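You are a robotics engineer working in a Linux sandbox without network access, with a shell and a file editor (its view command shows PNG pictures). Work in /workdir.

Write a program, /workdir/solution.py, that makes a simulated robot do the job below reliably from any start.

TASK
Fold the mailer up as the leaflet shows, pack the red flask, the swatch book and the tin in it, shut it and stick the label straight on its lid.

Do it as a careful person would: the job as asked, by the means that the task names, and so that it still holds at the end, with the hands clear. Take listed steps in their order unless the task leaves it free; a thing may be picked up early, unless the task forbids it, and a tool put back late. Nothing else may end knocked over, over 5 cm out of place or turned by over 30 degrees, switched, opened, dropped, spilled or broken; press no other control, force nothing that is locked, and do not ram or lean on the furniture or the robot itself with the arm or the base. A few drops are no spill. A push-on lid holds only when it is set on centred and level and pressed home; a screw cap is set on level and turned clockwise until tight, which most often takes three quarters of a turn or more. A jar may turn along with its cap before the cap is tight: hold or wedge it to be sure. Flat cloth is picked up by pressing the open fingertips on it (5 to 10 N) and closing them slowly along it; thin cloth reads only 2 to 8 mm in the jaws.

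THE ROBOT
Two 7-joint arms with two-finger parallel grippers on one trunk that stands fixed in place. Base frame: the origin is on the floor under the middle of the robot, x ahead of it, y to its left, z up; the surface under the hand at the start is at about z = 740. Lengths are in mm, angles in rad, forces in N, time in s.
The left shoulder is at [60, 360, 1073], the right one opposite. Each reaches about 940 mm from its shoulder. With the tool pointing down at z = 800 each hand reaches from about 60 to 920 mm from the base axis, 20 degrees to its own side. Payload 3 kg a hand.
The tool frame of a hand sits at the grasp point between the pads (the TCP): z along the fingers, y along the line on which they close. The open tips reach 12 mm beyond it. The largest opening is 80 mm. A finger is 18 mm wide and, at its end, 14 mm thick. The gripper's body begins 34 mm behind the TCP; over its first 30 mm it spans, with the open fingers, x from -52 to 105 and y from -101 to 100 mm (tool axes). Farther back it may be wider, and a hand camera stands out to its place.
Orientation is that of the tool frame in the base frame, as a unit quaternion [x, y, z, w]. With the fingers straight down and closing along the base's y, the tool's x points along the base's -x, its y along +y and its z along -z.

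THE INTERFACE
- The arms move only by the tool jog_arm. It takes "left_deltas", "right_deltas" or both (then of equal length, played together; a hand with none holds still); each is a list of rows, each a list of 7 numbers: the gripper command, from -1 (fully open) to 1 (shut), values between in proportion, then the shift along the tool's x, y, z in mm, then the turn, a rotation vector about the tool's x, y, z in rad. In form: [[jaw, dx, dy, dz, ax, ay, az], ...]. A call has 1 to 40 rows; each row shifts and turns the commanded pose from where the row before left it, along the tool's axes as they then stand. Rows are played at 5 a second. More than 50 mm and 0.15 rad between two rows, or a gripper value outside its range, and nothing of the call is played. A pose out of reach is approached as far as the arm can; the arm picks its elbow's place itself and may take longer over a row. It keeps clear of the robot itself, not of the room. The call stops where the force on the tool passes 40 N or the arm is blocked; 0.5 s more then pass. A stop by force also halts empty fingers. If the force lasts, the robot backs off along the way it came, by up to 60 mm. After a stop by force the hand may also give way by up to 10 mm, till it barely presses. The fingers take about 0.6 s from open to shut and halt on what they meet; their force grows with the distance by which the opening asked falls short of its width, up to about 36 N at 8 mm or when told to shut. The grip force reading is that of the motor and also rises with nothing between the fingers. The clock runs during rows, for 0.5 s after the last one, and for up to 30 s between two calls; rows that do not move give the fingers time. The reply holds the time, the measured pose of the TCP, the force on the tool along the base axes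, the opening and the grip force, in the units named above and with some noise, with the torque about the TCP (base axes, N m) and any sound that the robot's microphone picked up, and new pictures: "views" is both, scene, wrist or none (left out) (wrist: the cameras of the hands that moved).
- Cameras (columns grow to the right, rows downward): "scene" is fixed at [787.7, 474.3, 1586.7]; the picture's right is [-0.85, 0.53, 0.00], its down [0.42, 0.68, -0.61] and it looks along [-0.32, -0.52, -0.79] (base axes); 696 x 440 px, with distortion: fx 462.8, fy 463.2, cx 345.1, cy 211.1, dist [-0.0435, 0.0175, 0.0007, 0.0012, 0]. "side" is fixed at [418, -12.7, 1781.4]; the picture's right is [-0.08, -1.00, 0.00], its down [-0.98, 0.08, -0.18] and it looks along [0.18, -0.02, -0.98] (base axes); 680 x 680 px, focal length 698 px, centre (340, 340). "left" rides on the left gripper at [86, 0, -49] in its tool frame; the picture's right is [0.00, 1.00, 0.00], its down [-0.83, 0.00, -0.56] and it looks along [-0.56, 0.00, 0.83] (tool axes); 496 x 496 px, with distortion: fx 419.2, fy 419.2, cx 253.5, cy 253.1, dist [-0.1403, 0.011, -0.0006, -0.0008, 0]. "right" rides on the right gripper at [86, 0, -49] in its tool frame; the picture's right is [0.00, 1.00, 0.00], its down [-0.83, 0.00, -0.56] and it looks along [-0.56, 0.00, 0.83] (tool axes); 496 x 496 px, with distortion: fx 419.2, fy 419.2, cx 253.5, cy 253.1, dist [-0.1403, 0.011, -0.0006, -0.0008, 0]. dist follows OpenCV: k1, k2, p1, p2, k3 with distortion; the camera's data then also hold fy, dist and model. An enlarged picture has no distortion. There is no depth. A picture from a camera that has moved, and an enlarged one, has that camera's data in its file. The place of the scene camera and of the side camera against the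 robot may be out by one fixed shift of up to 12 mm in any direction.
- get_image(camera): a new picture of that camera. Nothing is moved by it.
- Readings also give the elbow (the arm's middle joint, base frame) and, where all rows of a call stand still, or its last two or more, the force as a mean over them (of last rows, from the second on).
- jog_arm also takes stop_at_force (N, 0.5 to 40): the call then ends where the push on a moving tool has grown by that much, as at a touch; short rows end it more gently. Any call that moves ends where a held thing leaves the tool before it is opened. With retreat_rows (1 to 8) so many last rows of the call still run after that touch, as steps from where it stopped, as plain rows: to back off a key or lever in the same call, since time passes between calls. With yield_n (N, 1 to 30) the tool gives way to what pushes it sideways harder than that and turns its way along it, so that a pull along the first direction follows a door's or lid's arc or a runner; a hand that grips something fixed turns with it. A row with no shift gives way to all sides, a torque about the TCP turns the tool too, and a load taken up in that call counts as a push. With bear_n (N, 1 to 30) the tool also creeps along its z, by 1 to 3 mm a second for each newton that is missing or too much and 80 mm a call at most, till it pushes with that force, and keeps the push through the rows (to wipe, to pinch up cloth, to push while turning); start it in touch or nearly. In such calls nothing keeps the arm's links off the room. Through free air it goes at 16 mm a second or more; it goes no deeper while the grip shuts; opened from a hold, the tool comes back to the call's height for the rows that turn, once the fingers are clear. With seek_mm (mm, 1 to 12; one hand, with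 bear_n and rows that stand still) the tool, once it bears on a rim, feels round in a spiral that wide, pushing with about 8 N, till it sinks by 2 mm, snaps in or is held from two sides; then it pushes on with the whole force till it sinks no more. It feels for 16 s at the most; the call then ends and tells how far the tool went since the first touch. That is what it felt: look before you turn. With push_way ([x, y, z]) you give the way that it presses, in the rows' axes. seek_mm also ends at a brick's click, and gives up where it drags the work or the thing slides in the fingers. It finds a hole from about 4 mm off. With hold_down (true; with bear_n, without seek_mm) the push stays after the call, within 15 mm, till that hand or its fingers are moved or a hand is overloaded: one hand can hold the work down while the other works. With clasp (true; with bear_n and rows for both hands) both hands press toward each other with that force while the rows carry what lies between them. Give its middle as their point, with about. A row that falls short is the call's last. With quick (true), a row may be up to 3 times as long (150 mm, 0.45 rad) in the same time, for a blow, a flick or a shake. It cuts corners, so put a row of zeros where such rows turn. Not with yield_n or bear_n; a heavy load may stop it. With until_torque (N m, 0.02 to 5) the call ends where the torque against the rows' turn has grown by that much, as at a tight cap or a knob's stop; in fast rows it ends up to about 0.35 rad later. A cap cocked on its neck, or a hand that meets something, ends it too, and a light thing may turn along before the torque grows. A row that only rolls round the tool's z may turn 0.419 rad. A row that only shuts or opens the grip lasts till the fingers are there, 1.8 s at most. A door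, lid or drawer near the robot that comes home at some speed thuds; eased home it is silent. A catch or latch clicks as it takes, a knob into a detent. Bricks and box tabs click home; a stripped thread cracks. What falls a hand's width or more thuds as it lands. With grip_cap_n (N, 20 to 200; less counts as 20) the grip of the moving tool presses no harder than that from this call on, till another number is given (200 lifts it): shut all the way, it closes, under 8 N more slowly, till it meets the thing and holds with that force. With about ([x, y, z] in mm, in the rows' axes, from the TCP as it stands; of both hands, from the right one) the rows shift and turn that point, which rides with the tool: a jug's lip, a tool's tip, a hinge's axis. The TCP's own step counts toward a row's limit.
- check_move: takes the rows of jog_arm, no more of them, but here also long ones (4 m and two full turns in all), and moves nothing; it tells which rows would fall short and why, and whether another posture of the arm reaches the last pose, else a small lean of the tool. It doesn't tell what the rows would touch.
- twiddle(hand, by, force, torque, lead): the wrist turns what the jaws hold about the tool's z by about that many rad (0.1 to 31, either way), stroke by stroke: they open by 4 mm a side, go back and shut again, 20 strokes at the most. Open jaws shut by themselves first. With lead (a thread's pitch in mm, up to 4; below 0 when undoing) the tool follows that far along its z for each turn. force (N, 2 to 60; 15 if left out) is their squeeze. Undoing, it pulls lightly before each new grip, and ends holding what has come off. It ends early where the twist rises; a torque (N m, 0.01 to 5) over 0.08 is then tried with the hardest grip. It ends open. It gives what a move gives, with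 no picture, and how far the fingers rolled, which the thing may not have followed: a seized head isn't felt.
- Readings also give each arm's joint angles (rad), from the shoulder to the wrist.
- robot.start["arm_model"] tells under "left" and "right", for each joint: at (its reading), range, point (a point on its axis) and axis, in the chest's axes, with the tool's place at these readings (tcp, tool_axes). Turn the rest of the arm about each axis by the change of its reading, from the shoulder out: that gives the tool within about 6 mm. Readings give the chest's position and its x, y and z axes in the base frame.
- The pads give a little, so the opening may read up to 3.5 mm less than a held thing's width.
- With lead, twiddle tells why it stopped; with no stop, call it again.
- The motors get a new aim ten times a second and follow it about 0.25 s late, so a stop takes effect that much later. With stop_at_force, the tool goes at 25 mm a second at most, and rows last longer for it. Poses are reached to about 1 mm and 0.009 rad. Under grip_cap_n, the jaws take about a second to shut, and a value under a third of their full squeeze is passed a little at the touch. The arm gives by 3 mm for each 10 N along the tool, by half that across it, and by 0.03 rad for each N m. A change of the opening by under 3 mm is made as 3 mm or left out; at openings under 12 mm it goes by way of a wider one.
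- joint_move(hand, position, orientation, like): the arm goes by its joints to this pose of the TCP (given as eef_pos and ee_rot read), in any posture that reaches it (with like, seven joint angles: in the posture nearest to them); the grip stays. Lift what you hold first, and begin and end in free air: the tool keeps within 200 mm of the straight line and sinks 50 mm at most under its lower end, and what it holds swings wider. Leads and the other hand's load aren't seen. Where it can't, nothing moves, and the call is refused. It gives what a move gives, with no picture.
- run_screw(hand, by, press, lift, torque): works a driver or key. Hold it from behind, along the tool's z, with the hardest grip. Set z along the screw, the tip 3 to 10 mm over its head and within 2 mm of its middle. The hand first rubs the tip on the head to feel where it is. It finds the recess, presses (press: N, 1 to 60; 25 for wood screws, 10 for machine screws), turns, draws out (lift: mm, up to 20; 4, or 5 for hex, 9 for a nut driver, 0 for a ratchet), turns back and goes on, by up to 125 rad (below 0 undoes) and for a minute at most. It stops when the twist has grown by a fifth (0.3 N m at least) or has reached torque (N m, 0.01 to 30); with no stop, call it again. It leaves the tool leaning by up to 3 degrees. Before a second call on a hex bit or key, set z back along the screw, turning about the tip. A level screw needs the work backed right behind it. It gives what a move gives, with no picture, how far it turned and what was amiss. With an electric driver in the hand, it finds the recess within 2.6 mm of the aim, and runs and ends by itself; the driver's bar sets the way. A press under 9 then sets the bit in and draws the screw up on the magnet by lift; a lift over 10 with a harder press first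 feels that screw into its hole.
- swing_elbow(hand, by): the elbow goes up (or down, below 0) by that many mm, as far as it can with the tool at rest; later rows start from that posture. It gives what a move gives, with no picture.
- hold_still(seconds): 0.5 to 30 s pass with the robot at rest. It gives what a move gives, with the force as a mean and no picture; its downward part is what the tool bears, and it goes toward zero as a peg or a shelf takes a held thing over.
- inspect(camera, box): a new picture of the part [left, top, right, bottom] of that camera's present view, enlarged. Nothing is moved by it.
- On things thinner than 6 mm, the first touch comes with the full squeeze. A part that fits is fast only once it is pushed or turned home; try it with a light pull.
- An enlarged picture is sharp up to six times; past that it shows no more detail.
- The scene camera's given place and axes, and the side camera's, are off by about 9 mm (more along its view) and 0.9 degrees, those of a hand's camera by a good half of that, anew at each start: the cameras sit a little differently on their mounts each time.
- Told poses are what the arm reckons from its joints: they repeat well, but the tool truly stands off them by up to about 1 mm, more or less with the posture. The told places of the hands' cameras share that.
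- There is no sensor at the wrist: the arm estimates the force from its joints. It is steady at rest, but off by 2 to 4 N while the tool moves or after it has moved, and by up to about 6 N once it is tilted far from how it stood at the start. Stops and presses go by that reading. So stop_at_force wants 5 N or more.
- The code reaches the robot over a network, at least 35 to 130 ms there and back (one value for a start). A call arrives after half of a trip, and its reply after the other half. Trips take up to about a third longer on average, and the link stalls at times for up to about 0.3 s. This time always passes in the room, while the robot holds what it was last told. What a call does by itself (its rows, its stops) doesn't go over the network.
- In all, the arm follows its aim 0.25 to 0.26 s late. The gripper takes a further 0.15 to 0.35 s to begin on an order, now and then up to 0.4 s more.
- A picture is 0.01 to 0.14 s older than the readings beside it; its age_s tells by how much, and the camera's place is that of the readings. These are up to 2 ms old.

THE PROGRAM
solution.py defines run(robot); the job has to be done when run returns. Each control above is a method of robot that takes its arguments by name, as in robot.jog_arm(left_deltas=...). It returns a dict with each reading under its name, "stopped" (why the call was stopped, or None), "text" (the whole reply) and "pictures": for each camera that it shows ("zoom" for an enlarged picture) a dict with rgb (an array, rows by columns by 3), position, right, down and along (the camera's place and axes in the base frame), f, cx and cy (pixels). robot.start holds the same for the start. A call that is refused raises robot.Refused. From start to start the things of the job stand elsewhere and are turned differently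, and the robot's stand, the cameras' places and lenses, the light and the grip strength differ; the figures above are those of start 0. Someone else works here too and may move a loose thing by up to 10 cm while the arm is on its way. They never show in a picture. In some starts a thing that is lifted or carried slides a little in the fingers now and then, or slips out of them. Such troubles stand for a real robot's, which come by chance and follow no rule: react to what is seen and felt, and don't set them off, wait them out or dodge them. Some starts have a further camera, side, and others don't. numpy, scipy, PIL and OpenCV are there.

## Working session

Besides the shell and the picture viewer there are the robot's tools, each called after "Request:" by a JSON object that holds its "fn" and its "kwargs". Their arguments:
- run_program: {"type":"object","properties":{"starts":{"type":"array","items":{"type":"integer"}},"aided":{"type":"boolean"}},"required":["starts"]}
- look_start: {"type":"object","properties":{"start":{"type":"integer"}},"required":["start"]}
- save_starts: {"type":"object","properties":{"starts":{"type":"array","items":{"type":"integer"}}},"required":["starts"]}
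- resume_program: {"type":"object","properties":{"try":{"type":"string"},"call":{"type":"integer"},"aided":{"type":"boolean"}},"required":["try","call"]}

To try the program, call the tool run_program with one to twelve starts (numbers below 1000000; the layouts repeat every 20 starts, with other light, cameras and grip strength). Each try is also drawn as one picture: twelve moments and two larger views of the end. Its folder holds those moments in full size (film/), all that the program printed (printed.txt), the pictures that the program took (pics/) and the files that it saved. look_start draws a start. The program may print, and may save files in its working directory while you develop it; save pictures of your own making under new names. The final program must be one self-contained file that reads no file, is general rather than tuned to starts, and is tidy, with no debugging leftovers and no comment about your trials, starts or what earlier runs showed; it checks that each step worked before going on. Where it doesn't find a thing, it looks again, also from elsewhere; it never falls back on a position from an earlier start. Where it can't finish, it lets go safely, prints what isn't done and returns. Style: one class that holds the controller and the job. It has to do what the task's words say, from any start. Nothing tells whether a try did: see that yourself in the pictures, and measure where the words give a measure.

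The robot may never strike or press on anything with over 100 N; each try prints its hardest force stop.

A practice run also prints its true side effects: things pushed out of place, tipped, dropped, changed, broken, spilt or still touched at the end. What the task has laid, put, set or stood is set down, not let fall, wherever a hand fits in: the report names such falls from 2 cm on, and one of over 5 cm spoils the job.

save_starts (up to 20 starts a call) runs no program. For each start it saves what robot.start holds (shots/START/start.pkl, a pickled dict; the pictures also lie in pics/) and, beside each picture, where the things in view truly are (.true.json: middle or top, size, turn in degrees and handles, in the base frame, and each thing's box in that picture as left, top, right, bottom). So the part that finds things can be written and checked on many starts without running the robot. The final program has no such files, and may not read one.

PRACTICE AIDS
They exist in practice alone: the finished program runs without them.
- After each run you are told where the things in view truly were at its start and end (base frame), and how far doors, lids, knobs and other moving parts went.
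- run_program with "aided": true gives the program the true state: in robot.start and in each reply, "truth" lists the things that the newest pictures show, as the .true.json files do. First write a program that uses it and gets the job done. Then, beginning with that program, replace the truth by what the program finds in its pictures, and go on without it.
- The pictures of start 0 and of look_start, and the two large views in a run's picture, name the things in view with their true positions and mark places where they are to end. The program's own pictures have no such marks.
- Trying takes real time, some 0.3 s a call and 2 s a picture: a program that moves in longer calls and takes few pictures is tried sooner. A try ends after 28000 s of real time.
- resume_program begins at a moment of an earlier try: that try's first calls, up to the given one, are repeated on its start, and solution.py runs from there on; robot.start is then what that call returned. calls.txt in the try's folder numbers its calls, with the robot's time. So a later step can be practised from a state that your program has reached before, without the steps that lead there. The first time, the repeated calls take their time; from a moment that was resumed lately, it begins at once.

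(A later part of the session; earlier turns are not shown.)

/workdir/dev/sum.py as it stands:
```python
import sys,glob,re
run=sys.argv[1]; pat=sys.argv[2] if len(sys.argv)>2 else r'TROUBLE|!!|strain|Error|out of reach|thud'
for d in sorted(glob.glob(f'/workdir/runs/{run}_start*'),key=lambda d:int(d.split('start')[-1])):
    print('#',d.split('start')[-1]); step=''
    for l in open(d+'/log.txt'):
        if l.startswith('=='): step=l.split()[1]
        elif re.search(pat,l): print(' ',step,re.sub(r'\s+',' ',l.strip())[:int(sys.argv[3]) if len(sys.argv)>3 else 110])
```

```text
truly, at the start (base frame, mm): mailer middle [583.0, 22.0, 742.0], turned -179.0 degrees; red flask middle [461.0, 173.0, 749.0], turned 166.0 degrees; mailer inside top [583.0, 18.0, 743.0], turned -179.0 degrees; swatch book middle [682.0, 219.0, 748.0], turned 158.0 degrees; tin middle [599.0, 242.0, 749.0], turned -56.0 degrees; label middle [673.0, -353.0, 815.0], turned -72.0 degrees; mailer right lid wing middle [484.0, -147.0, 742.0], turned to -0.0 degrees (shut 90.0, open 0.0); mailer right back ear middle [470.0, -63.0, 742.0], turned to -0.0 degrees (shut 90.0, open 0.0); mailer lid middle [586.0, -144.0, 742.0], turned to 0.0 degrees (shut 90.0, open 0.0); mailer back wall middle [584.0, -62.0, 742.0], turned to -0.1 degrees (shut 90.0, open 0.0); mailer tuck flap middle [587.0, -223.0, 741.0], turned to 0.0 degrees (shut 90.0, open 0.0); mailer right outer wall middle [462.0, 20.0, 742.0], turned to -0.0 degrees (shut 90.0, open 0.0); mailer right wall top middle [431.0, 19.0, 742.0], turned to -0.0 degrees (shut 90.0, open 0.0); mailer right front ear middle [466.0, 103.0, 742.0], turned to -0.0 degrees (shut 90.0, open 0.0); mailer left lid wing middle [688.0, -143.0, 742.0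], turned to 0.0 degrees (shut 90.0, open 0.0); mailer front wall middle [581.0, 106.0, 742.0], turned to -0.0 degrees (shut 90.0, open 0.0)
truly, at the end (base frame, mm): mailer middle [561.0, 25.0, 741.0], turned -91.0 degrees; red flask middle [564.0, 72.0, 752.0], turned 82.0 degrees; mailer inside top [565.0, 25.0, 743.0], turned -91.0 degrees; swatch book middle [559.0, -25.0, 751.0], turned -91.0 degrees; tin middle [550.0, 21.0, 752.0], turned -58.0 degrees; label middle [553.0, -9.0, 796.0], turned -92.0 degrees; mailer left wall top middle [564.0, 115.0, 797.0], turned to 89.2 degrees (shut 90.0, open 0.0); mailer lid middle [562.0, 25.0, 794.0], turned to 91.5 degrees (shut 90.0, open 0.0); mailer left lid wing middle [564.0, 105.0, 774.0], turned to 96.4 degrees (shut 90.0, open 0.0); mailer front wall middle [505.0, 26.0, 769.0], turned to 89.3 degrees (shut 90.0, open 0.0); mailer left inner wall middle [564.0, 111.0, 770.0], turned to 90.0 degrees (shut 90.0, open 0.0); mailer tuck flap middle [508.0, 26.0, 768.0], turned to 88.0 degrees (shut 90.0, open 0.0); mailer left outer wall middle [564.0, 118.0, 769.0], turned to 89.5 degrees (shut 90.0, open 0.0); mailer left front ear middle [532.0, 116.0, 768.0], turned to 89.5 degrees (shut 90.0, open 0.0); mailer left back ear middle [595.0, 114.0, 767.0], turned to 89.5 degrees (shut 90.0, open 0.0); mailer right wall top middle [559.0, -65.0, 797.0], turned to 87.2 degrees (shut 90.0, open 0.0)
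truly, parts that move: mailer right lid wing turns from 90 (shut) to 0 (open) degrees: -0 at the start, -0 to 159.1 on the way, 93.8 at the end; mailer right back ear turns from 90 (shut) to 0 (open) degrees: -0 at the start, -17.1 to 138.3 on the way, 89.5 at the end; mailer lid turns from 90 (shut) to 0 (open) degrees: 0 at the start, -29.9 to 91.5 on the way, 91.5 at the end; mailer back wall turns from 90 (shut) to 0 (open) degrees: -0.1 at the start, -0.1 to 142.4 on the way, 90.9 at the end; mailer tuck flap turns from 90 (shut) to 0 (open) degrees: 0 at the start, -1.2 to 118.8 on the way, 88 at the end; mailer right outer wall turns from 90 (shut) to 0 (open) degrees: -0 at the start, -0 to 90.5 on the way, 89.5 at the end; mailer right wall top turns from 90 (shut) to 0 (open) degrees: -0 at the start, -0 to 89.4 on the way, 87.2 at the end; mailer right front ear turns from 90 (shut) to 0 (open) degrees: -0 at the start, -4.8 to 137 on the way, 89.5 at the end
The mailer is folded, packed, shut and labelled.

start 52: the program ran to its end; ended at 1230 s after 601 calls; force stops 0; side effects: none; picture: runs/109_start52/film.png
truly, at the start (base frame, mm): mailer middle [435.0, 68.0, 742.0], turned 55.0 degrees; red flask middle [389.0, 490.0, 749.0], turned -97.0 degrees; mailer inside top [432.0, 71.0, 743.0], turned 55.0 degrees; swatch book middle [501.0, 354.0, 748.0], turned -103.0 degrees; tin middle [329.0, 327.0, 749.0], turned -108.0 degrees; label middle [301.0, -288.0, 815.0], turned -55.0 degrees; mailer front wall middle [503.0, 20.0, 742.0], turned to -0.0 degrees (shut 90.0, open 0.0); mailer left front ear middle [436.0, -73.0, 742.0], turned to -0.0 degrees (shut 90.0, open 0.0); mailer right front ear middle [569.0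, 114.0, 742.0], turned to -0.0 degrees (shut 90.0, open 0.0); mailer left outer wall middle [365.0, -30.0, 742.0], turned to 0.0 degrees (shut 90.0, open 0.0); mailer right outer wall middle [505.0, 167.0, 742.0], turned to 0.0 degrees (shut 90.0, open 0.0); mailer back wall middle [366.0, 117.0, 742.0], turned to -0.1 degrees (shut 90.0, open 0.0); mailer left wall top middle [347.0, -56.0, 742.0], turned to -0.0 degrees (shut 90.0, open 0.0); mailer right wall top middle [523.0, 192.0, 742.0], turned to -0.0 degrees (shut 90.0, open 0.0); mailer leaflet middle [771.0, 6.0, 873.0], turned -88.0 degrees; mailer left back ear middle [301.0, 23.0, 742.0], turned to -0.0 degrees (shut 90.0, open 0.0)
truly, at the end (base frame, mm): mailer middle [462.0, 59.0, 741.0], turned -93.0 degrees; red flask middle [464.0, 107.0, 752.0], turned -93.0 degrees; mailer inside top [466.0, 59.0, 743.0], turned -93.0 degrees; swatch book middle [459.0, 10.0, 751.0], turned -93.0 degrees; tin middle [451.0, 55.0, 752.0], turned -110.0 degrees; label middle [454.0, 23.0, 796.0], turned -93.0 degrees; mailer left wall top middle [467.0, 149.0, 797.0], turned to 89.5 degrees (shut 90.0, open 0.0); mailer lid middle [463.0, 59.0, 794.0], turned to 91.5 degrees (shut 90.0, open 0.0); mailer left lid wing middle [467.0, 139.0, 774.0], turned to 95.7 degrees (shut 90.0, open 0.0); mailer front wall middle [405.0, 63.0, 769.0], turned to 89.4 degrees (shut 90.0, open 0.0); mailer left inner wall middle [467.0, 146.0, 770.0], turned to 89.8 degrees (shut 90.0, open 0.0); mailer tuck flap middle [408.0, 62.0, 768.0], turned to 88.0 degrees (shut 90.0, open 0.0); mailer left outer wall middle [467.0, 153.0, 769.0], turned to 89.5 degrees (shut 90.0, open 0.0); mailer left front ear middle [435.0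, 151.0, 768.0], turned to 89.5 degrees (shut 90.0, open 0.0); mailer left back ear middle [498.0, 148.0, 767.0], turned to 89.5 degrees (shut 90.0, open 0.0); mailer right wall top middle [457.0, -31.0, 797.0], turned to 86.8 degrees (shut 90.0, open 0.0)
truly, parts that move: mailer front wall turns from 90 (shut) to 0 (open) degrees: -0 at the start, -0 to 137.3 on the way, 89.4 at the end; mailer left front ear turns from 90 (shut) to 0 (open) degrees: -0 at the start, -5.4 to 135.7 on the way, 89.5 at the end; mailer right front ear turns from 90 (shut) to 0 (open) degrees: -0 at the start, -5.4 to 135.8 on the way, 89.5 at the end; mailer left outer wall turns from 90 (shut) to 0 (open) degrees: 0 at the start, 0 to 90.5 on the way, 89.5 at the end; mailer right outer wall turns from 90 (shut) to 0 (open) degrees: 0 at the start, 0 to 90.5 on the way, 89.5 at the end; mailer back wall turns from 90 (shut) to 0 (open) degrees: -0.1 at the start, -0.1 to 145 on the way, 90.9 at the end; mailer left wall top turns from 90 (shut) to 0 (open) degrees: -0 at the start, -0 to 99.2 on the way, 89.5 at the end; mailer right wall top turns from 90 (shut) to 0 (open) degrees: -0 at the start, -0 to 89.8 on the way, 86.8 at the end
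The mailer is folded, packed, shut and labelled.

start 55: the program ran to its end; ended at 1193 s after 606 calls; force stops 0; side effects: none; picture: runs/109_start55/film.png
truly, at the start (base frame, mm): mailer middle [340.0, -38.0, 741.0], turned -90.0 degrees; red flask middle [578.0, 169.0, 749.0], turned -79.0 degrees; mailer inside top [344.0, -38.0, 743.0], turned -90.0 degrees; swatch book middle [378.0, 303.0, 748.0], turned 18.0 degrees; tin middle [633.0, 291.0, 749.0], turned 9.0 degrees; label middle [498.0, -296.0, 815.0], turned -93.0 degrees; mailer leaflet middle [800.0, -96.0, 873.0], turned -91.0 degrees; mailer tuck flap middle [586.0, -39.0, 741.0], turned to -0.0 degrees (shut 90.0, open 0.0); mailer right lid wing middle [507.0, -141.0, 741.0], turned to 0.0 degrees (shut 90.0, open 0.0); label feeder middle [543.0, -298.0, 777.0], turned -93.0 degrees; mailer lid middle [507.0, -39.0, 741.0], turned to -0.0 degrees (shut 90.0, open 0.0); mailer right back ear middle [422.0, -153.0, 741.0], turned to 0.0 degrees (shut 90.0, open 0.0); mailer back wall middle [425.0, -38.0, 741.0], turned to -0.0 degrees (shut 90.0, open 0.0); mailer left lid wing middle [509.0, 63.0, 741.0], turned to 0.0 degrees (shut 90.0, open 0.0); mailer right outer wall middle [340.0, -159.0, 741.0], turned to -0.0 degrees (shut 90.0, open 0.0); mailer left back ear middle [424.0, 77.0, 741.0], turned to 0.0 degrees (shut 90.0, open 0.0)
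truly, at the end (base frame, mm): mailer middle [489.0, 36.0, 741.0], turned -92.0 degrees; red flask middle [496.0, 83.0, 752.0], turned 81.0 degrees; mailer inside top [493.0, 36.0, 743.0], turned -92.0 degrees; swatch book middle [492.0, -13.0, 751.0], turned -87.0 degrees; tin middle [481.0, 32.0, 752.0], turned 8.0 degrees; label middle [484.0, -2.0, 796.0], turned -92.0 degrees; mailer left wall top middle [493.0, 126.0, 797.0], turned to 89.4 degrees (shut 90.0, open 0.0); mailer lid middle [490.0, 36.0, 794.0], turned to 91.5 degrees (shut 90.0, open 0.0); mailer left lid wing middle [493.0, 116.0, 774.0], turned to 94.8 degrees (shut 90.0, open 0.0); mailer front wall middle [433.0, 38.0, 769.0], turned to 89.3 degrees (shut 90.0, open 0.0); mailer left inner wall middle [492.0, 122.0, 770.0], turned to 89.9 degrees (shut 90.0, open 0.0); mailer tuck flap middle [436.0, 38.0, 768.0], turned to 88.0 degrees (shut 90.0, open 0.0); mailer left outer wall middle [493.0, 129.0, 769.0], turned to 89.5 degrees (shut 90.0, open 0.0); mailer left front ear middle [461.0, 127.0, 768.0], turned to 89.5 degrees (shut 90.0, open 0.0); mailer left back ear middle [524.0, 125.0, 767.0], turned to 89.5 degrees (shut 90.0, open 0.0); mailer right wall top middle [486.0, -54.0, 797.0], turned to 87.6 degrees (shut 90.0, open 0.0)
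truly, parts that move: mailer tuck flap turns from 90 (shut) to 0 (open) degrees: -0 at the start, -1.3 to 120 on the way, 88 at the end; mailer right lid wing turns from 90 (shut) to 0 (open) degrees: 0 at the start, 0 to 159.2 on the way, 95.1 at the end; mailer lid turns from 90 (shut) to 0 (open) degrees: -0 at the start, -37.3 to 91.5 on the way, 91.5 at the end; mailer right back ear turns from 90 (shut) to 0 (open) degrees: 0 at the start, -27.9 to 138.6 on the way, 89.5 at the end; mailer back wall turns from 90 (shut) to 0 (open) degrees: -0 at the start, -0 to 146.6 on the way, 90.9 at the end; mailer left lid wing turns from 90 (shut) to 0 (open) degrees: 0 at the start, -0.4 to 159 on the way, 94.8 at the end; mailer right outer wall turns from 90 (shut) to 0 (open) degrees: -0 at the start, -0 to 90.5 on the way, 89.5 at the end; mailer left back ear turns from 90 (shut) to 0 (open) degrees: 0 at the start, -27.9 to 140 on the way, 89.5 at the end
The mailer is folded, packed, shut and labelled.

start 56: the program ran to its end; ended at 1191 s after 597 calls; force stops 0; side effects: none; picture: runs/109_start56/film.png
truly, at the start (base frame, mm): mailer middle [364.0, -5.0, 741.0], turned -105.0 degrees; red flask middle [509.0, 312.0, 749.0], turned -167.0 degrees; mailer inside top [368.0, -6.0, 743.0], turned -105.0 degrees; swatch book middle [512.0, 443.0, 748.0], turned 175.0 degrees; tin middle [400.0, 291.0, 749.0], turned 143.0 degrees; label middle [537.0, -234.0, 815.0], turned -121.0 degrees; label feeder middle [575.0, -257.0, 777.0], turned -121.0 degrees; mailer tuck flap middle [601.0, -69.0, 741.0], turned to -0.0 degrees (shut 90.0, open 0.0); mailer lid middle [525.0, -48.0, 741.0], turned to -0.0 degrees (shut 90.0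, open 0.0); mailer right lid wing middle [499.0, -147.0, 741.0], turned to 0.0 degrees (shut 90.0, open 0.0); mailer leaflet middle [805.0, 115.0, 873.0], turned -85.0 degrees; mailer left lid wing middle [553.0, 50.0, 741.0], turned to 0.0 degrees (shut 90.0, open 0.0); mailer left inner wall middle [412.0, 171.0, 741.0], turned to 0.0 degrees (shut 90.0, open 0.0); mailer back wall middle [446.0, -27.0, 741.0], turned to -0.0 degrees (shut 90.0, open 0.0); mailer right back ear middle [414.0, -137.0, 741.0], turned to 0.0 degrees (shut 90.0, open 0.0); mailer left wall top middle [404.0, 142.0, 741.0], turned to 0.0 degrees (shut 90.0, open 0.0)
truly, at the end (base frame, mm): mailer middle [474.0, 144.0, 741.0], turned -93.0 degrees; red flask middle [480.0, 190.0, 752.0], turned 80.0 degrees; mailer inside top [478.0, 144.0, 743.0], turned -93.0 degrees; swatch book middle [472.0, 94.0, 751.0], turned -92.0 degrees; tin middle [464.0, 140.0, 752.0], turned 169.0 degrees; label middle [469.0, 123.0, 796.0], turned -92.0 degrees; mailer right wall top middle [469.0, 54.0, 797.0], turned to 86.9 degrees (shut 90.0, open 0.0); mailer right lid wing middle [470.0, 64.0, 774.0], turned to 94.7 degrees (shut 90.0, open 0.0); mailer right outer wall middle [468.0, 50.0, 769.0], turned to 89.5 degrees (shut 90.0, open 0.0); mailer right inner wall middle [469.0, 58.0, 770.0], turned to 92.3 degrees (shut 90.0, open 0.0); mailer front wall middle [417.0, 147.0, 769.0], turned to 89.3 degrees (shut 90.0, open 0.0); mailer tuck flap middle [420.0, 147.0, 768.0], turned to 88.0 degrees (shut 90.0, open 0.0); mailer right front ear middle [437.0, 56.0, 768.0], turned to 89.5 degrees (shut 90.0, open 0.0); mailer right back ear middle [500.0, 52.0, 767.0], turned to 89.5 degrees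 (shut 90.0, open 0.0); mailer lid middle [475.0, 144.0, 794.0], turned to 91.5 degrees (shut 90.0, open 0.0); mailer back wall middle [530.0, 141.0, 769.0], turned to 90.9 degrees (shut 90.0, open 0.0)
truly, parts that move: mailer tuck flap turns from 90 (shut) to 0 (open) degrees: -0 at the start, -1.3 to 119.6 on the way, 88 at the end; mailer lid turns from 90 (shut) to 0 (open) degrees: -0 at the start, -36.3 to 91.5 on the way, 91.5 at the end; mailer right lid wing turns from 90 (shut) to 0 (open) degrees: 0 at the start, 0 to 158.9 on the way, 94.7 at the end; mailer left lid wing turns from 90 (shut) to 0 (open) degrees: 0 at the start, 0 to 159.6 on the way, 95.2 at the end; mailer left inner wall turns from 90 (shut) to 0 (open) degrees: 0 at the start, 0 to 109.3 on the way, 89.7 at the end; mailer back wall turns from 90 (shut) to 0 (open) degrees: -0 at the start, -0 to 145.9 on the way, 90.9 at the end; mailer right back ear turns from 90 (shut) to 0 (open) degrees: 0 at the start, -27 to 138.5 on the way, 89.5 at the end; mailer left wall top turns from 90 (shut) to 0 (open) degrees: 0 at the start, 0 to 99.2 on the way, 89.6 at the end
The mailer is folded, packed, shut and labelled.

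start 57: the program ran to its end; ended at 1214 s after 594 calls; force stops 1, the hardest at 40 N; side effects: proof label is still touched; picture: runs/109_start57/film.png
truly, at the start (base frame, mm): mailer middle [417.0, -7.0, 741.0], turned -108.0 degrees; red flask middle [538.0, 257.0, 749.0], turned -94.0 degrees; mailer inside top [421.0, -8.0, 743.0], turned -108.0 degrees; swatch book middle [334.0, 380.0, 748.0], turned -27.0 degrees; tin middle [549.0, 364.0, 749.0], turned -99.0 degrees; label middle [553.0, -294.0, 815.0], turned -108.0 degrees; label feeder middle [596.0, -308.0, 777.0], turned -108.0 degrees; mailer tuck flap middle [650.0, -84.0, 741.0], turned to -0.0 degrees (shut 90.0, open 0.0); mailer right lid wing middle [544.0, -156.0, 741.0], turned to 0.0 degrees (shut 90.0, open 0.0); mailer leaflet middle [811.0, 21.0, 873.0], turned -95.0 degrees; mailer lid middle [575.0, -59.0, 741.0], turned to -0.0 degrees (shut 90.0, open 0.0); mailer right back ear middle [460.0, -142.0, 741.0], turned to 0.0 degrees (shut 90.0, open 0.0); mailer left inner wall middle [475.0, 166.0, 741.0], turned to 0.0 degrees (shut 90.0, open 0.0); mailer back wall middle [497.0, -33.0, 741.0], turned to -0.0 degrees (shut 90.0, open 0.0); mailer left lid wing middle [608.0, 37.0, 741.0], turned to 0.0 degrees (shut 90.0, open 0.0); mailer left wall top middle [465.0, 138.0, 741.0], turned to 0.0 degrees (shut 90.0, open 0.0)
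truly, at the end (base frame, mm): mailer middle [472.0, 96.0, 741.0], turned -92.0 degrees; red flask middle [474.0, 144.0, 752.0], turned -92.0 degrees; mailer inside top [476.0, 96.0, 743.0], turned -92.0 degrees; swatch book middle [471.0, 47.0, 751.0], turned 88.0 degrees; tin middle [461.0, 92.0, 752.0], turned -101.0 degrees; label middle [508.0, 500.0, 1006.0], turned 180.0 degrees; white plug middle [514.0, -620.0, 747.0], turned -90.0 degrees; white plug middle [514.0, -670.0, 747.0], turned -90.0 degrees; white lead middle [385.0, -645.0, 743.0]; label feeder middle [596.0, -308.0, 777.0], turned -108.0 degrees; short divider middle [490.0, 750.0, 768.0], turned -90.0 degrees; short divider middle [520.0, 750.0, 768.0], turned -90.0 degrees; case cover middle [363.0, 750.0, 788.0], turned -90.0 degrees; short divider middle [550.0, 750.0, 768.0], turned -90.0 degrees; long divider middle [580.0, 750.0, 768.0], turned -90.0 degrees; long divider middle [610.0, 750.0, 768.0], turned -90.0 degrees
truly, parts that move: mailer tuck flap turns from 90 (shut) to 0 (open) degrees: -0 at the start, -1.1 to 119.4 on the way, 88 at the end; mailer right lid wing turns from 90 (shut) to 0 (open) degrees: 0 at the start, 0 to 159.3 on the way, 95.2 at the end; mailer lid turns from 90 (shut) to 0 (open) degrees: -0 at the start, -36.9 to 91.5 on the way, 91.5 at the end; mailer right back ear turns from 90 (shut) to 0 (open) degrees: 0 at the start, -25.9 to 137.5 on the way, 89.5 at the end; mailer left inner wall turns from 90 (shut) to 0 (open) degrees: 0 at the start, 0 to 109 on the way, 89.8 at the end; mailer back wall turns from 90 (shut) to 0 (open) degrees: -0 at the start, -0 to 145.6 on the way, 90.9 at the end; mailer left lid wing turns from 90 (shut) to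 0 (open) degrees: 0 at the start, 0 to 159.1 on the way, 94.5 at the end; mailer left wall top turns from 90 (shut) to 0 (open) degrees: 0 at the start, 0 to 99.4 on the way, 89.4 at the end
Not done: the label

start 59: the program ran to its end; ended at 1131 s after 568 calls; force stops 0; side effects: none; picture: runs/109_start59/film.png
truly, at the start (base frame, mm): mailer middle [490.0, -49.0, 741.0], turned -105.0 degrees; red flask middle [392.0, 253.0, 749.0], turned 32.0 degrees; mailer inside top [494.0, -50.0, 743.0], turned -105.0 degrees; swatch book middle [707.0, 218.0, 748.0], turned 13.0 degrees; tin middle [562.0, 371.0, 749.0], turned 67.0 degrees; label middle [512.0, -343.0, 815.0], turned -105.0 degrees; mailer right lid wing middle [627.0, -190.0, 741.0], turned to 0.0 degrees (shut 90.0, open 0.0); label feeder middle [555.0, -355.0, 777.0], turned -105.0 degrees; mailer right back ear middle [541.0, -181.0, 741.0], turned to 0.0 degrees (shut 90.0, open 0.0); mailer lid middle [651.0, -91.0, 741.0], turned to -0.0 degrees (shut 90.0, open 0.0); mailer tuck flap middle [727.0, -110.0, 741.0], turned to -0.0 degrees (shut 90.0, open 0.0); mailer left inner wall middle [536.0, 127.0, 741.0], turned to 0.0 degrees (shut 90.0, open 0.0); mailer back wall middle [572.0, -70.0, 741.0], turned to -0.0 degrees (shut 90.0, open 0.0); mailer leaflet middle [887.0, -92.0, 873.0], turned -95.0 degrees; mailer left wall top middle [528.0, 98.0, 741.0], turned to 0.0 degrees (shut 90.0, open 0.0); mailer right wall top middle [452.0, -196.0, 741.0], turned to 0.0 degrees (shut 90.0, open 0.0)
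truly, at the end (base frame, mm): mailer middle [591.0, -5.0, 741.0], turned -100.0 degrees; red flask middle [601.0, 41.0, 752.0], turned 73.0 degrees; mailer inside top [595.0, -6.0, 743.0], turned -100.0 degrees; swatch book middle [582.0, -53.0, 751.0], turned 80.0 degrees; tin middle [579.0, -8.0, 752.0], turned 87.0 degrees; label middle [584.0, -24.0, 796.0], turned -100.0 degrees; mailer right wall top middle [575.0, -94.0, 797.0], turned to 87.3 degrees (shut 90.0, open 0.0); mailer right lid wing middle [578.0, -84.0, 774.0], turned to 95.0 degrees (shut 90.0, open 0.0); mailer right outer wall middle [575.0, -97.0, 769.0], turned to 89.5 degrees (shut 90.0, open 0.0); mailer right inner wall middle [576.0, -90.0, 770.0], turned to 91.9 degrees (shut 90.0, open 0.0); mailer front wall middle [536.0, 5.0, 769.0], turned to 89.4 degrees (shut 90.0, open 0.0); mailer tuck flap middle [539.0, 4.0, 768.0], turned to 88.0 degrees (shut 90.0, open 0.0); mailer right front ear middle [544.0, -88.0, 768.0], turned to 89.5 degrees (shut 90.0, open 0.0); mailer right back ear middle [606.0, -99.0, 767.0], turned to 89.5 degrees (shut 90.0, open 0.0); mailer lid middle [592.0, -5.0, 794.0], turned to 91.5 degrees (shut 90.0, open 0.0); mailer back wall middle [647.0, -15.0, 769.0], turned to 90.9 degrees (shut 90.0, open 0.0)
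truly, parts that move: mailer right lid wing turns from 90 (shut) to 0 (open) degrees: 0 at the start, 0 to 159.7 on the way, 95 at the end; mailer right back ear turns from 90 (shut) to 0 (open) degrees: 0 at the start, -23.3 to 138.7 on the way, 89.5 at the end; mailer lid turns from 90 (shut) to 0 (open) degrees: -0 at the start, -35 to 91.5 on the way, 91.5 at the end; mailer tuck flap turns from 90 (shut) to 0 (open) degrees: -0 at the start, -1.2 to 119.1 on the way, 88 at the end; mailer left inner wall turns from 90 (shut) to 0 (open) degrees: 0 at the start, 0 to 106.5 on the way, 89.4 at the end; mailer back wall turns from 90 (shut) to 0 (open) degrees: -0 at the start, -0.1 to 144.6 on the way, 90.9 at the end; mailer left wall top turns from 90 (shut) to 0 (open) degrees: 0 at the start, 0 to 99 on the way, 89.8 at the end; mailer right wall top turns from 90 (shut) to 0 (open) degrees: 0 at the start, 0 to 89.5 on the way, 87.3 at the end
The mailer is folded, packed, shut and labelled.
```

```bash
cd /workdir; ls runs | tail -15; wc -l src/*; python dev/sum.py 109 'TROUBLE|Not done|stop' 220 | head -80
```

```text
108_start23
108_start26
108_start28
109_start40
109_start41
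109_start42
109_start43
109_start44
109_start47
109_start50
109_start52
109_start55
109_start56
109_start57
109_start59
    35 src/10_head.py
    29 src/15_const.py
    94 src/20_geom.py
    68 src/30_model.py
    51 src/35_things.py
    71 src/40_zones.py
   247 src/45_poses.py
   322 src/50_motion.py
   186 src/60_see.py
    87 src/65_things.py
    81 src/70_plan.py
   180 src/75_items.py
   294 src/80_fold.py
   206 src/85_close.py
    45 src/90_job.py
  1996 total
# 40
  1 !![52] stopped in row 4 (right hand): the force on the tool passed its limit at 40 N (the readings are from after the stop); the commanded pose is now the measured one
  1 [52] t=92 TROUBLE stopped in row 4 (right hand): the force on the tool passed its limit at 40 N (t l:[ -28 -149 50] F[-1 0 -1] o80 r:[-29 52 18] F[3 0 3] o80 | fr=17 err [-1.3 4.6 -0.3]
  1 !![78] stopped in row 9 (right hand): the force on the tool passed its limit at 40 N (the readings are from after the stop); the commanded pose is now the measured one
  1 [78] t=139 TROUBLE stopped in row 9 (right hand): the force on the tool passed its limit at 40 N (t l:[ -28 -147 45] F[-1 -1 0] o80 r:[-29 50 19] F[4 2 5] o80 | ba=5 fr=26 err [-0.9 10.6 -0.3]
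# 41
  4 !![231] stopped in row 3 (right hand): the held thing left the tool; the commanded pose is now the measured one
  4 !![233] stopped in row 3 (right hand): the held thing left the tool; the commanded pose is now the measured one
  4 !![236] stopped in row 6 (right hand): the held thing left the tool; the commanded pose is now the measured one
  5 !![298] stopped in row 3 (left hand): the held thing left the tool; the commanded pose is now the measured one
  5 !![301] stopped in row 3 (left hand): the held thing left the tool; the commanded pose is now the measured one
  5 !![303] stopped in row 3 (right hand): the force on the tool passed its limit at 40 N (the readings are from after the stop); the commanded pose is now the measured one
  5 [303] t=659 TROUBLE stopped in row 3 (right hand): the force on the tool passed its limit at 40 N (t l:[-91 1 35] F[0 1 0] o9 r:[ 57 -56 37] F[ 0 -1 1] o3 | rl=91 rt=88 rwa=90 rbe=90 rfe=90 li=-16 ba=88 fr=87 lbe=90 lwa=
  11 !![506] stopped in row 18 (left hand): the held thing left the tool; the commanded pose is now the measured one
  11 [506] t=1032 TROUBLE stopped in row 18 (left hand): the held thing left the tool; the commanded pose l:[-250 75 46] F[-1 2 2] o4 | rl=91 rt=88 rwa=90 rbe=90 rfe=90 lwi=94 tu=71 rwi=96 li=-15 ba=91 fr=90 lbe=90 lwa=90 lt=
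  13 [626] t=1230 TROUBLE a pose is out of reach l:[ 19 -23 204] F[-3 1 1] o0 | rl=92 rt=88 rwa=90 rbe=90 rfe=90 lwi=94 tu=88 rwi=95 li=92 ba=91 fr=89 lbe=90 lwa=90 lt=90 ll=89 lfe=90 err [ 0.4 -0.1 -0.2]
  13 [654] t=1282 TROUBLE a path is out of reach l:[ 22 -24 203] F[-2 2 -1] o0 | rl=92 rt=88 rwa=90 rbe=90 rfe=90 lwi=94 tu=88 rwi=95 li=92 ba=91 fr=89 lbe=90 lwa=90 lt=90 ll=89 lfe=90 err [ 0.4 -0.1 -0.2]
# 42
  4 !![243] stopped in row 3 (right hand): the held thing left the tool; the commanded pose is now the measured one
  4 !![246] stopped in row 2 (right hand): the held thing left the tool; the commanded pose is now the measured one
  4 !![254] stopped in row 5 (right hand): the held thing left the tool; the commanded pose is now the measured one
  5 !![304] stopped in row 3 (left hand): the held thing left the tool; the commanded pose is now the measured one
  11 [479] t=986 TROUBLE the tin isn't in the fingers l:[-425 106 30] F[ 2 -3 25] o0 | rwi=95 rbe=90 rl=91 rt=88 tu=71 li=-14 rwa=90 ba=91 ll=89 lbe=90 lwa=90 lwi=95 lt=91 fr=90 rfe=90 lfe=90 err [-0.8 -0.3 0. ]
# 43
  1 !![69] stopped in row 2 (right hand): the force on the tool passed its limit at 40 N (the readings are from after the stop); the commanded pose is now the measured one
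  1 [69] t=140 TROUBLE stopped in row 2 (right hand): the force on the tool passed its limit at 40 N (t l:[ 28 -193 85] F[1 0 0] o80 r:[27 49 18] F[1 1 2] o80 | fr=81 lfe=-5 err [-0.9 2.2 0. ]
  4 !![266] stopped in row 3 (right hand): the held thing left the tool; the commanded pose is now the measured one
  4 !![270] stopped in row 3 (right hand): the held thing left the tool; the commanded pose is now the measured one
  4 !![273] stopped in row 5 (right hand): the held thing left the tool; the commanded pose is now the measured one
  4 !![276] stopped in row 7 (right hand): the held thing left the tool; the commanded pose is now the measured one
  5 !![343] stopped in row 3 (left hand): the held thing left the tool; the commanded pose is now the measured one
  5 !![345] stopped in row 3 (left hand): the held thing left the tool; the commanded pose is now the measured one
  5 !![347] stopped in row 3 (left hand): the held thing left the tool; the commanded pose is now the measured one
# 44
  4 !![247] stopped in row 3 (right hand): the held thing left the tool; the commanded pose is now the measured one
  4 !![261] stopped in row 4 (right hand): the held thing left the tool; the commanded pose is now the measured one
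  4 !![279] stopped in row 3 (right hand): the held thing left the tool; the commanded pose is now the measured one
  5 !![325] stopped in row 4 (left hand): the held thing left the tool; the commanded pose is now the measured one
  5 [325] t=692 TROUBLE stopped in row 4 (left hand): the held thing left the tool; the commanded pose i l:[-293 -62 43] F[ 1 -1 0] o0 | rt=88 rbe=90 rwa=90 rl=91 rfe=90 ba=88 li=-12 fr=88 lbe=81 lfe=80 err [ 0.2 -0.4 -0.5]
  12 [634] t=1226 TROUBLE the hand can't be raised r:[ 0 -61 140] F[-1 0 -2] o56 | rt=87 rbe=90 rwa=90 rl=92 rwi=95 rfe=90 ba=91 li=92 fr=89 lbe=90 lwi=96 lwa=90 lt=89 ll=90 lfe=90 tu=88 err [-1. -0.2 -0.4]
  12 [699] t=1303 TROUBLE the hand can't be raised r:[ 1 -61 144] F[0 0 1] o56 | rt=87 rbe=90 rwa=90 rl=92 rwi=95 rfe=90 ba=91 li=92 fr=89 lbe=90 lwi=96 lwa=90 lt=89 ll=90 lfe=90 tu=88 err [-0.5 -0.2 -0.4]
# 47
  4 !![242] stopped in row 3 (right hand): the held thing left the tool; the commanded pose is now the measured one
  4 !![244] stopped in row 3 (right hand): the held thing left the tool; the commanded pose is now the measured one
  4 !![246] stopped in row 3 (right hand): the held thing left the tool; the commanded pose is now the measured one
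  4 !![261] stopped in row 4 (right hand): the held thing left the tool; the commanded pose is now the measured one
  5 !![310] stopped in row 3 (left hand): the held thing left the tool; the commanded pose is now the measured one
  5 !![322] stopped in row 6 (left hand): the held thing left the tool; the commanded pose is now the measured one
# 50
  4 !![289] stopped in row 5 (right hand): the held thing left the tool; the commanded pose is now the measured one
  4 !![297] stopped in row 6 (right hand): the held thing left the tool; the commanded pose is now the measured one
  4 !![312] stopped in row 6 (right hand): the held thing left the tool; the commanded pose is now the measured one
  5 !![369] stopped in row 8 (left hand): the held thing left the tool; the commanded pose is now the measured one
# 52
  4 !![224] stopped in row 3 (right hand): the held thing left the tool; the commanded pose is now the measured one
  4 !![228] stopped in row 3 (right hand): the held thing left the tool; the commanded pose is now the measured one
  4 !![236] stopped in row 6 (right hand): the held thing left the tool; the commanded pose is now the measured one
  4 !![244] stopped in row 7 (right hand): the held thing left the tool; the commanded pose is now the measured one
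# 55
  4 !![244] stopped in row 3 (right hand): the held thing left the tool; the commanded pose is now the measured one
  4 !![253] stopped in row 5 (right hand): the held thing left the tool; the commanded pose is now the measured one
  5 !![302] stopped in row 3 (left hand): the held thing left the tool; the commanded pose is now the measured one
  5 !![305] stopped in row 3 (left hand): the held thing left the tool; the commanded pose is now the measured one
  5 !![308] stopped in row 3 (left hand): the held thing left the tool; the commanded pose is now the measured one
  5 !![310] stopped in row 3 (left hand): the held thing left the tool; the commanded pose is now the measured one
# 56
  4 !![240] stopped in row 3 (right hand): the held thing left the tool; the commanded pose is now the measured one
  4 !![242] stopped in row 3 (right hand): the held thing left the tool; the commanded pose is now the measured one
  5 !![306] stopped in row 3 (left hand): the held thing left the tool; the commanded pose is now the measured one
# 57
  4 !![228] stopped in row 3 (right hand): the held thing left the tool; the commanded pose is now the measured one
  4 !![231] stopped in row 4 (right hand): the held thing left the tool; the commanded pose is now the measured one
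  5 !![293] stopped in row 3 (left hand): the held thing left the tool; the commanded pose is now the measured one
  5 !![295] stopped in row 3 (left hand): the held thing left the tool; the commanded pose is now the measured one
  13 !![566] stopped in row 14 (left hand): the force on the tool passed its limit at 40 N (the readings are from after the stop); the commanded pose is now the measured one
  13 [566] t=1168 TROUBLE stopped in row 14 (left hand): the force on the tool passed its limit at 40 N (t l:[377 62 90] F[-1 3 1] o0 | tu=88 rwi=95 li=92 rbe=90 ll=90 ba=91 lwi=94 lt=89 lbe=90 rwa=90 rl=92 lwa=90 rt=88 fr=89
  13 [591] t=1207 TROUBLE not found: label | tu=88 rwi=95 li=92 rbe=90 ll=90 ba=91 lwi=94 lt=89 lbe=90 rwa=90 rl=92 lwa=90 rt=88 fr=89 lfe=90 rfe=90 err [ 0.3 -0.8 -0.2]
# 59
  4 !![209] stopped in row 3 (right hand): the held thing left the tool; the commanded pose is now the measured one
  4 !![211] stopped in row 3 (right hand): the held thing left the tool; the commanded pose is now the measured one
```

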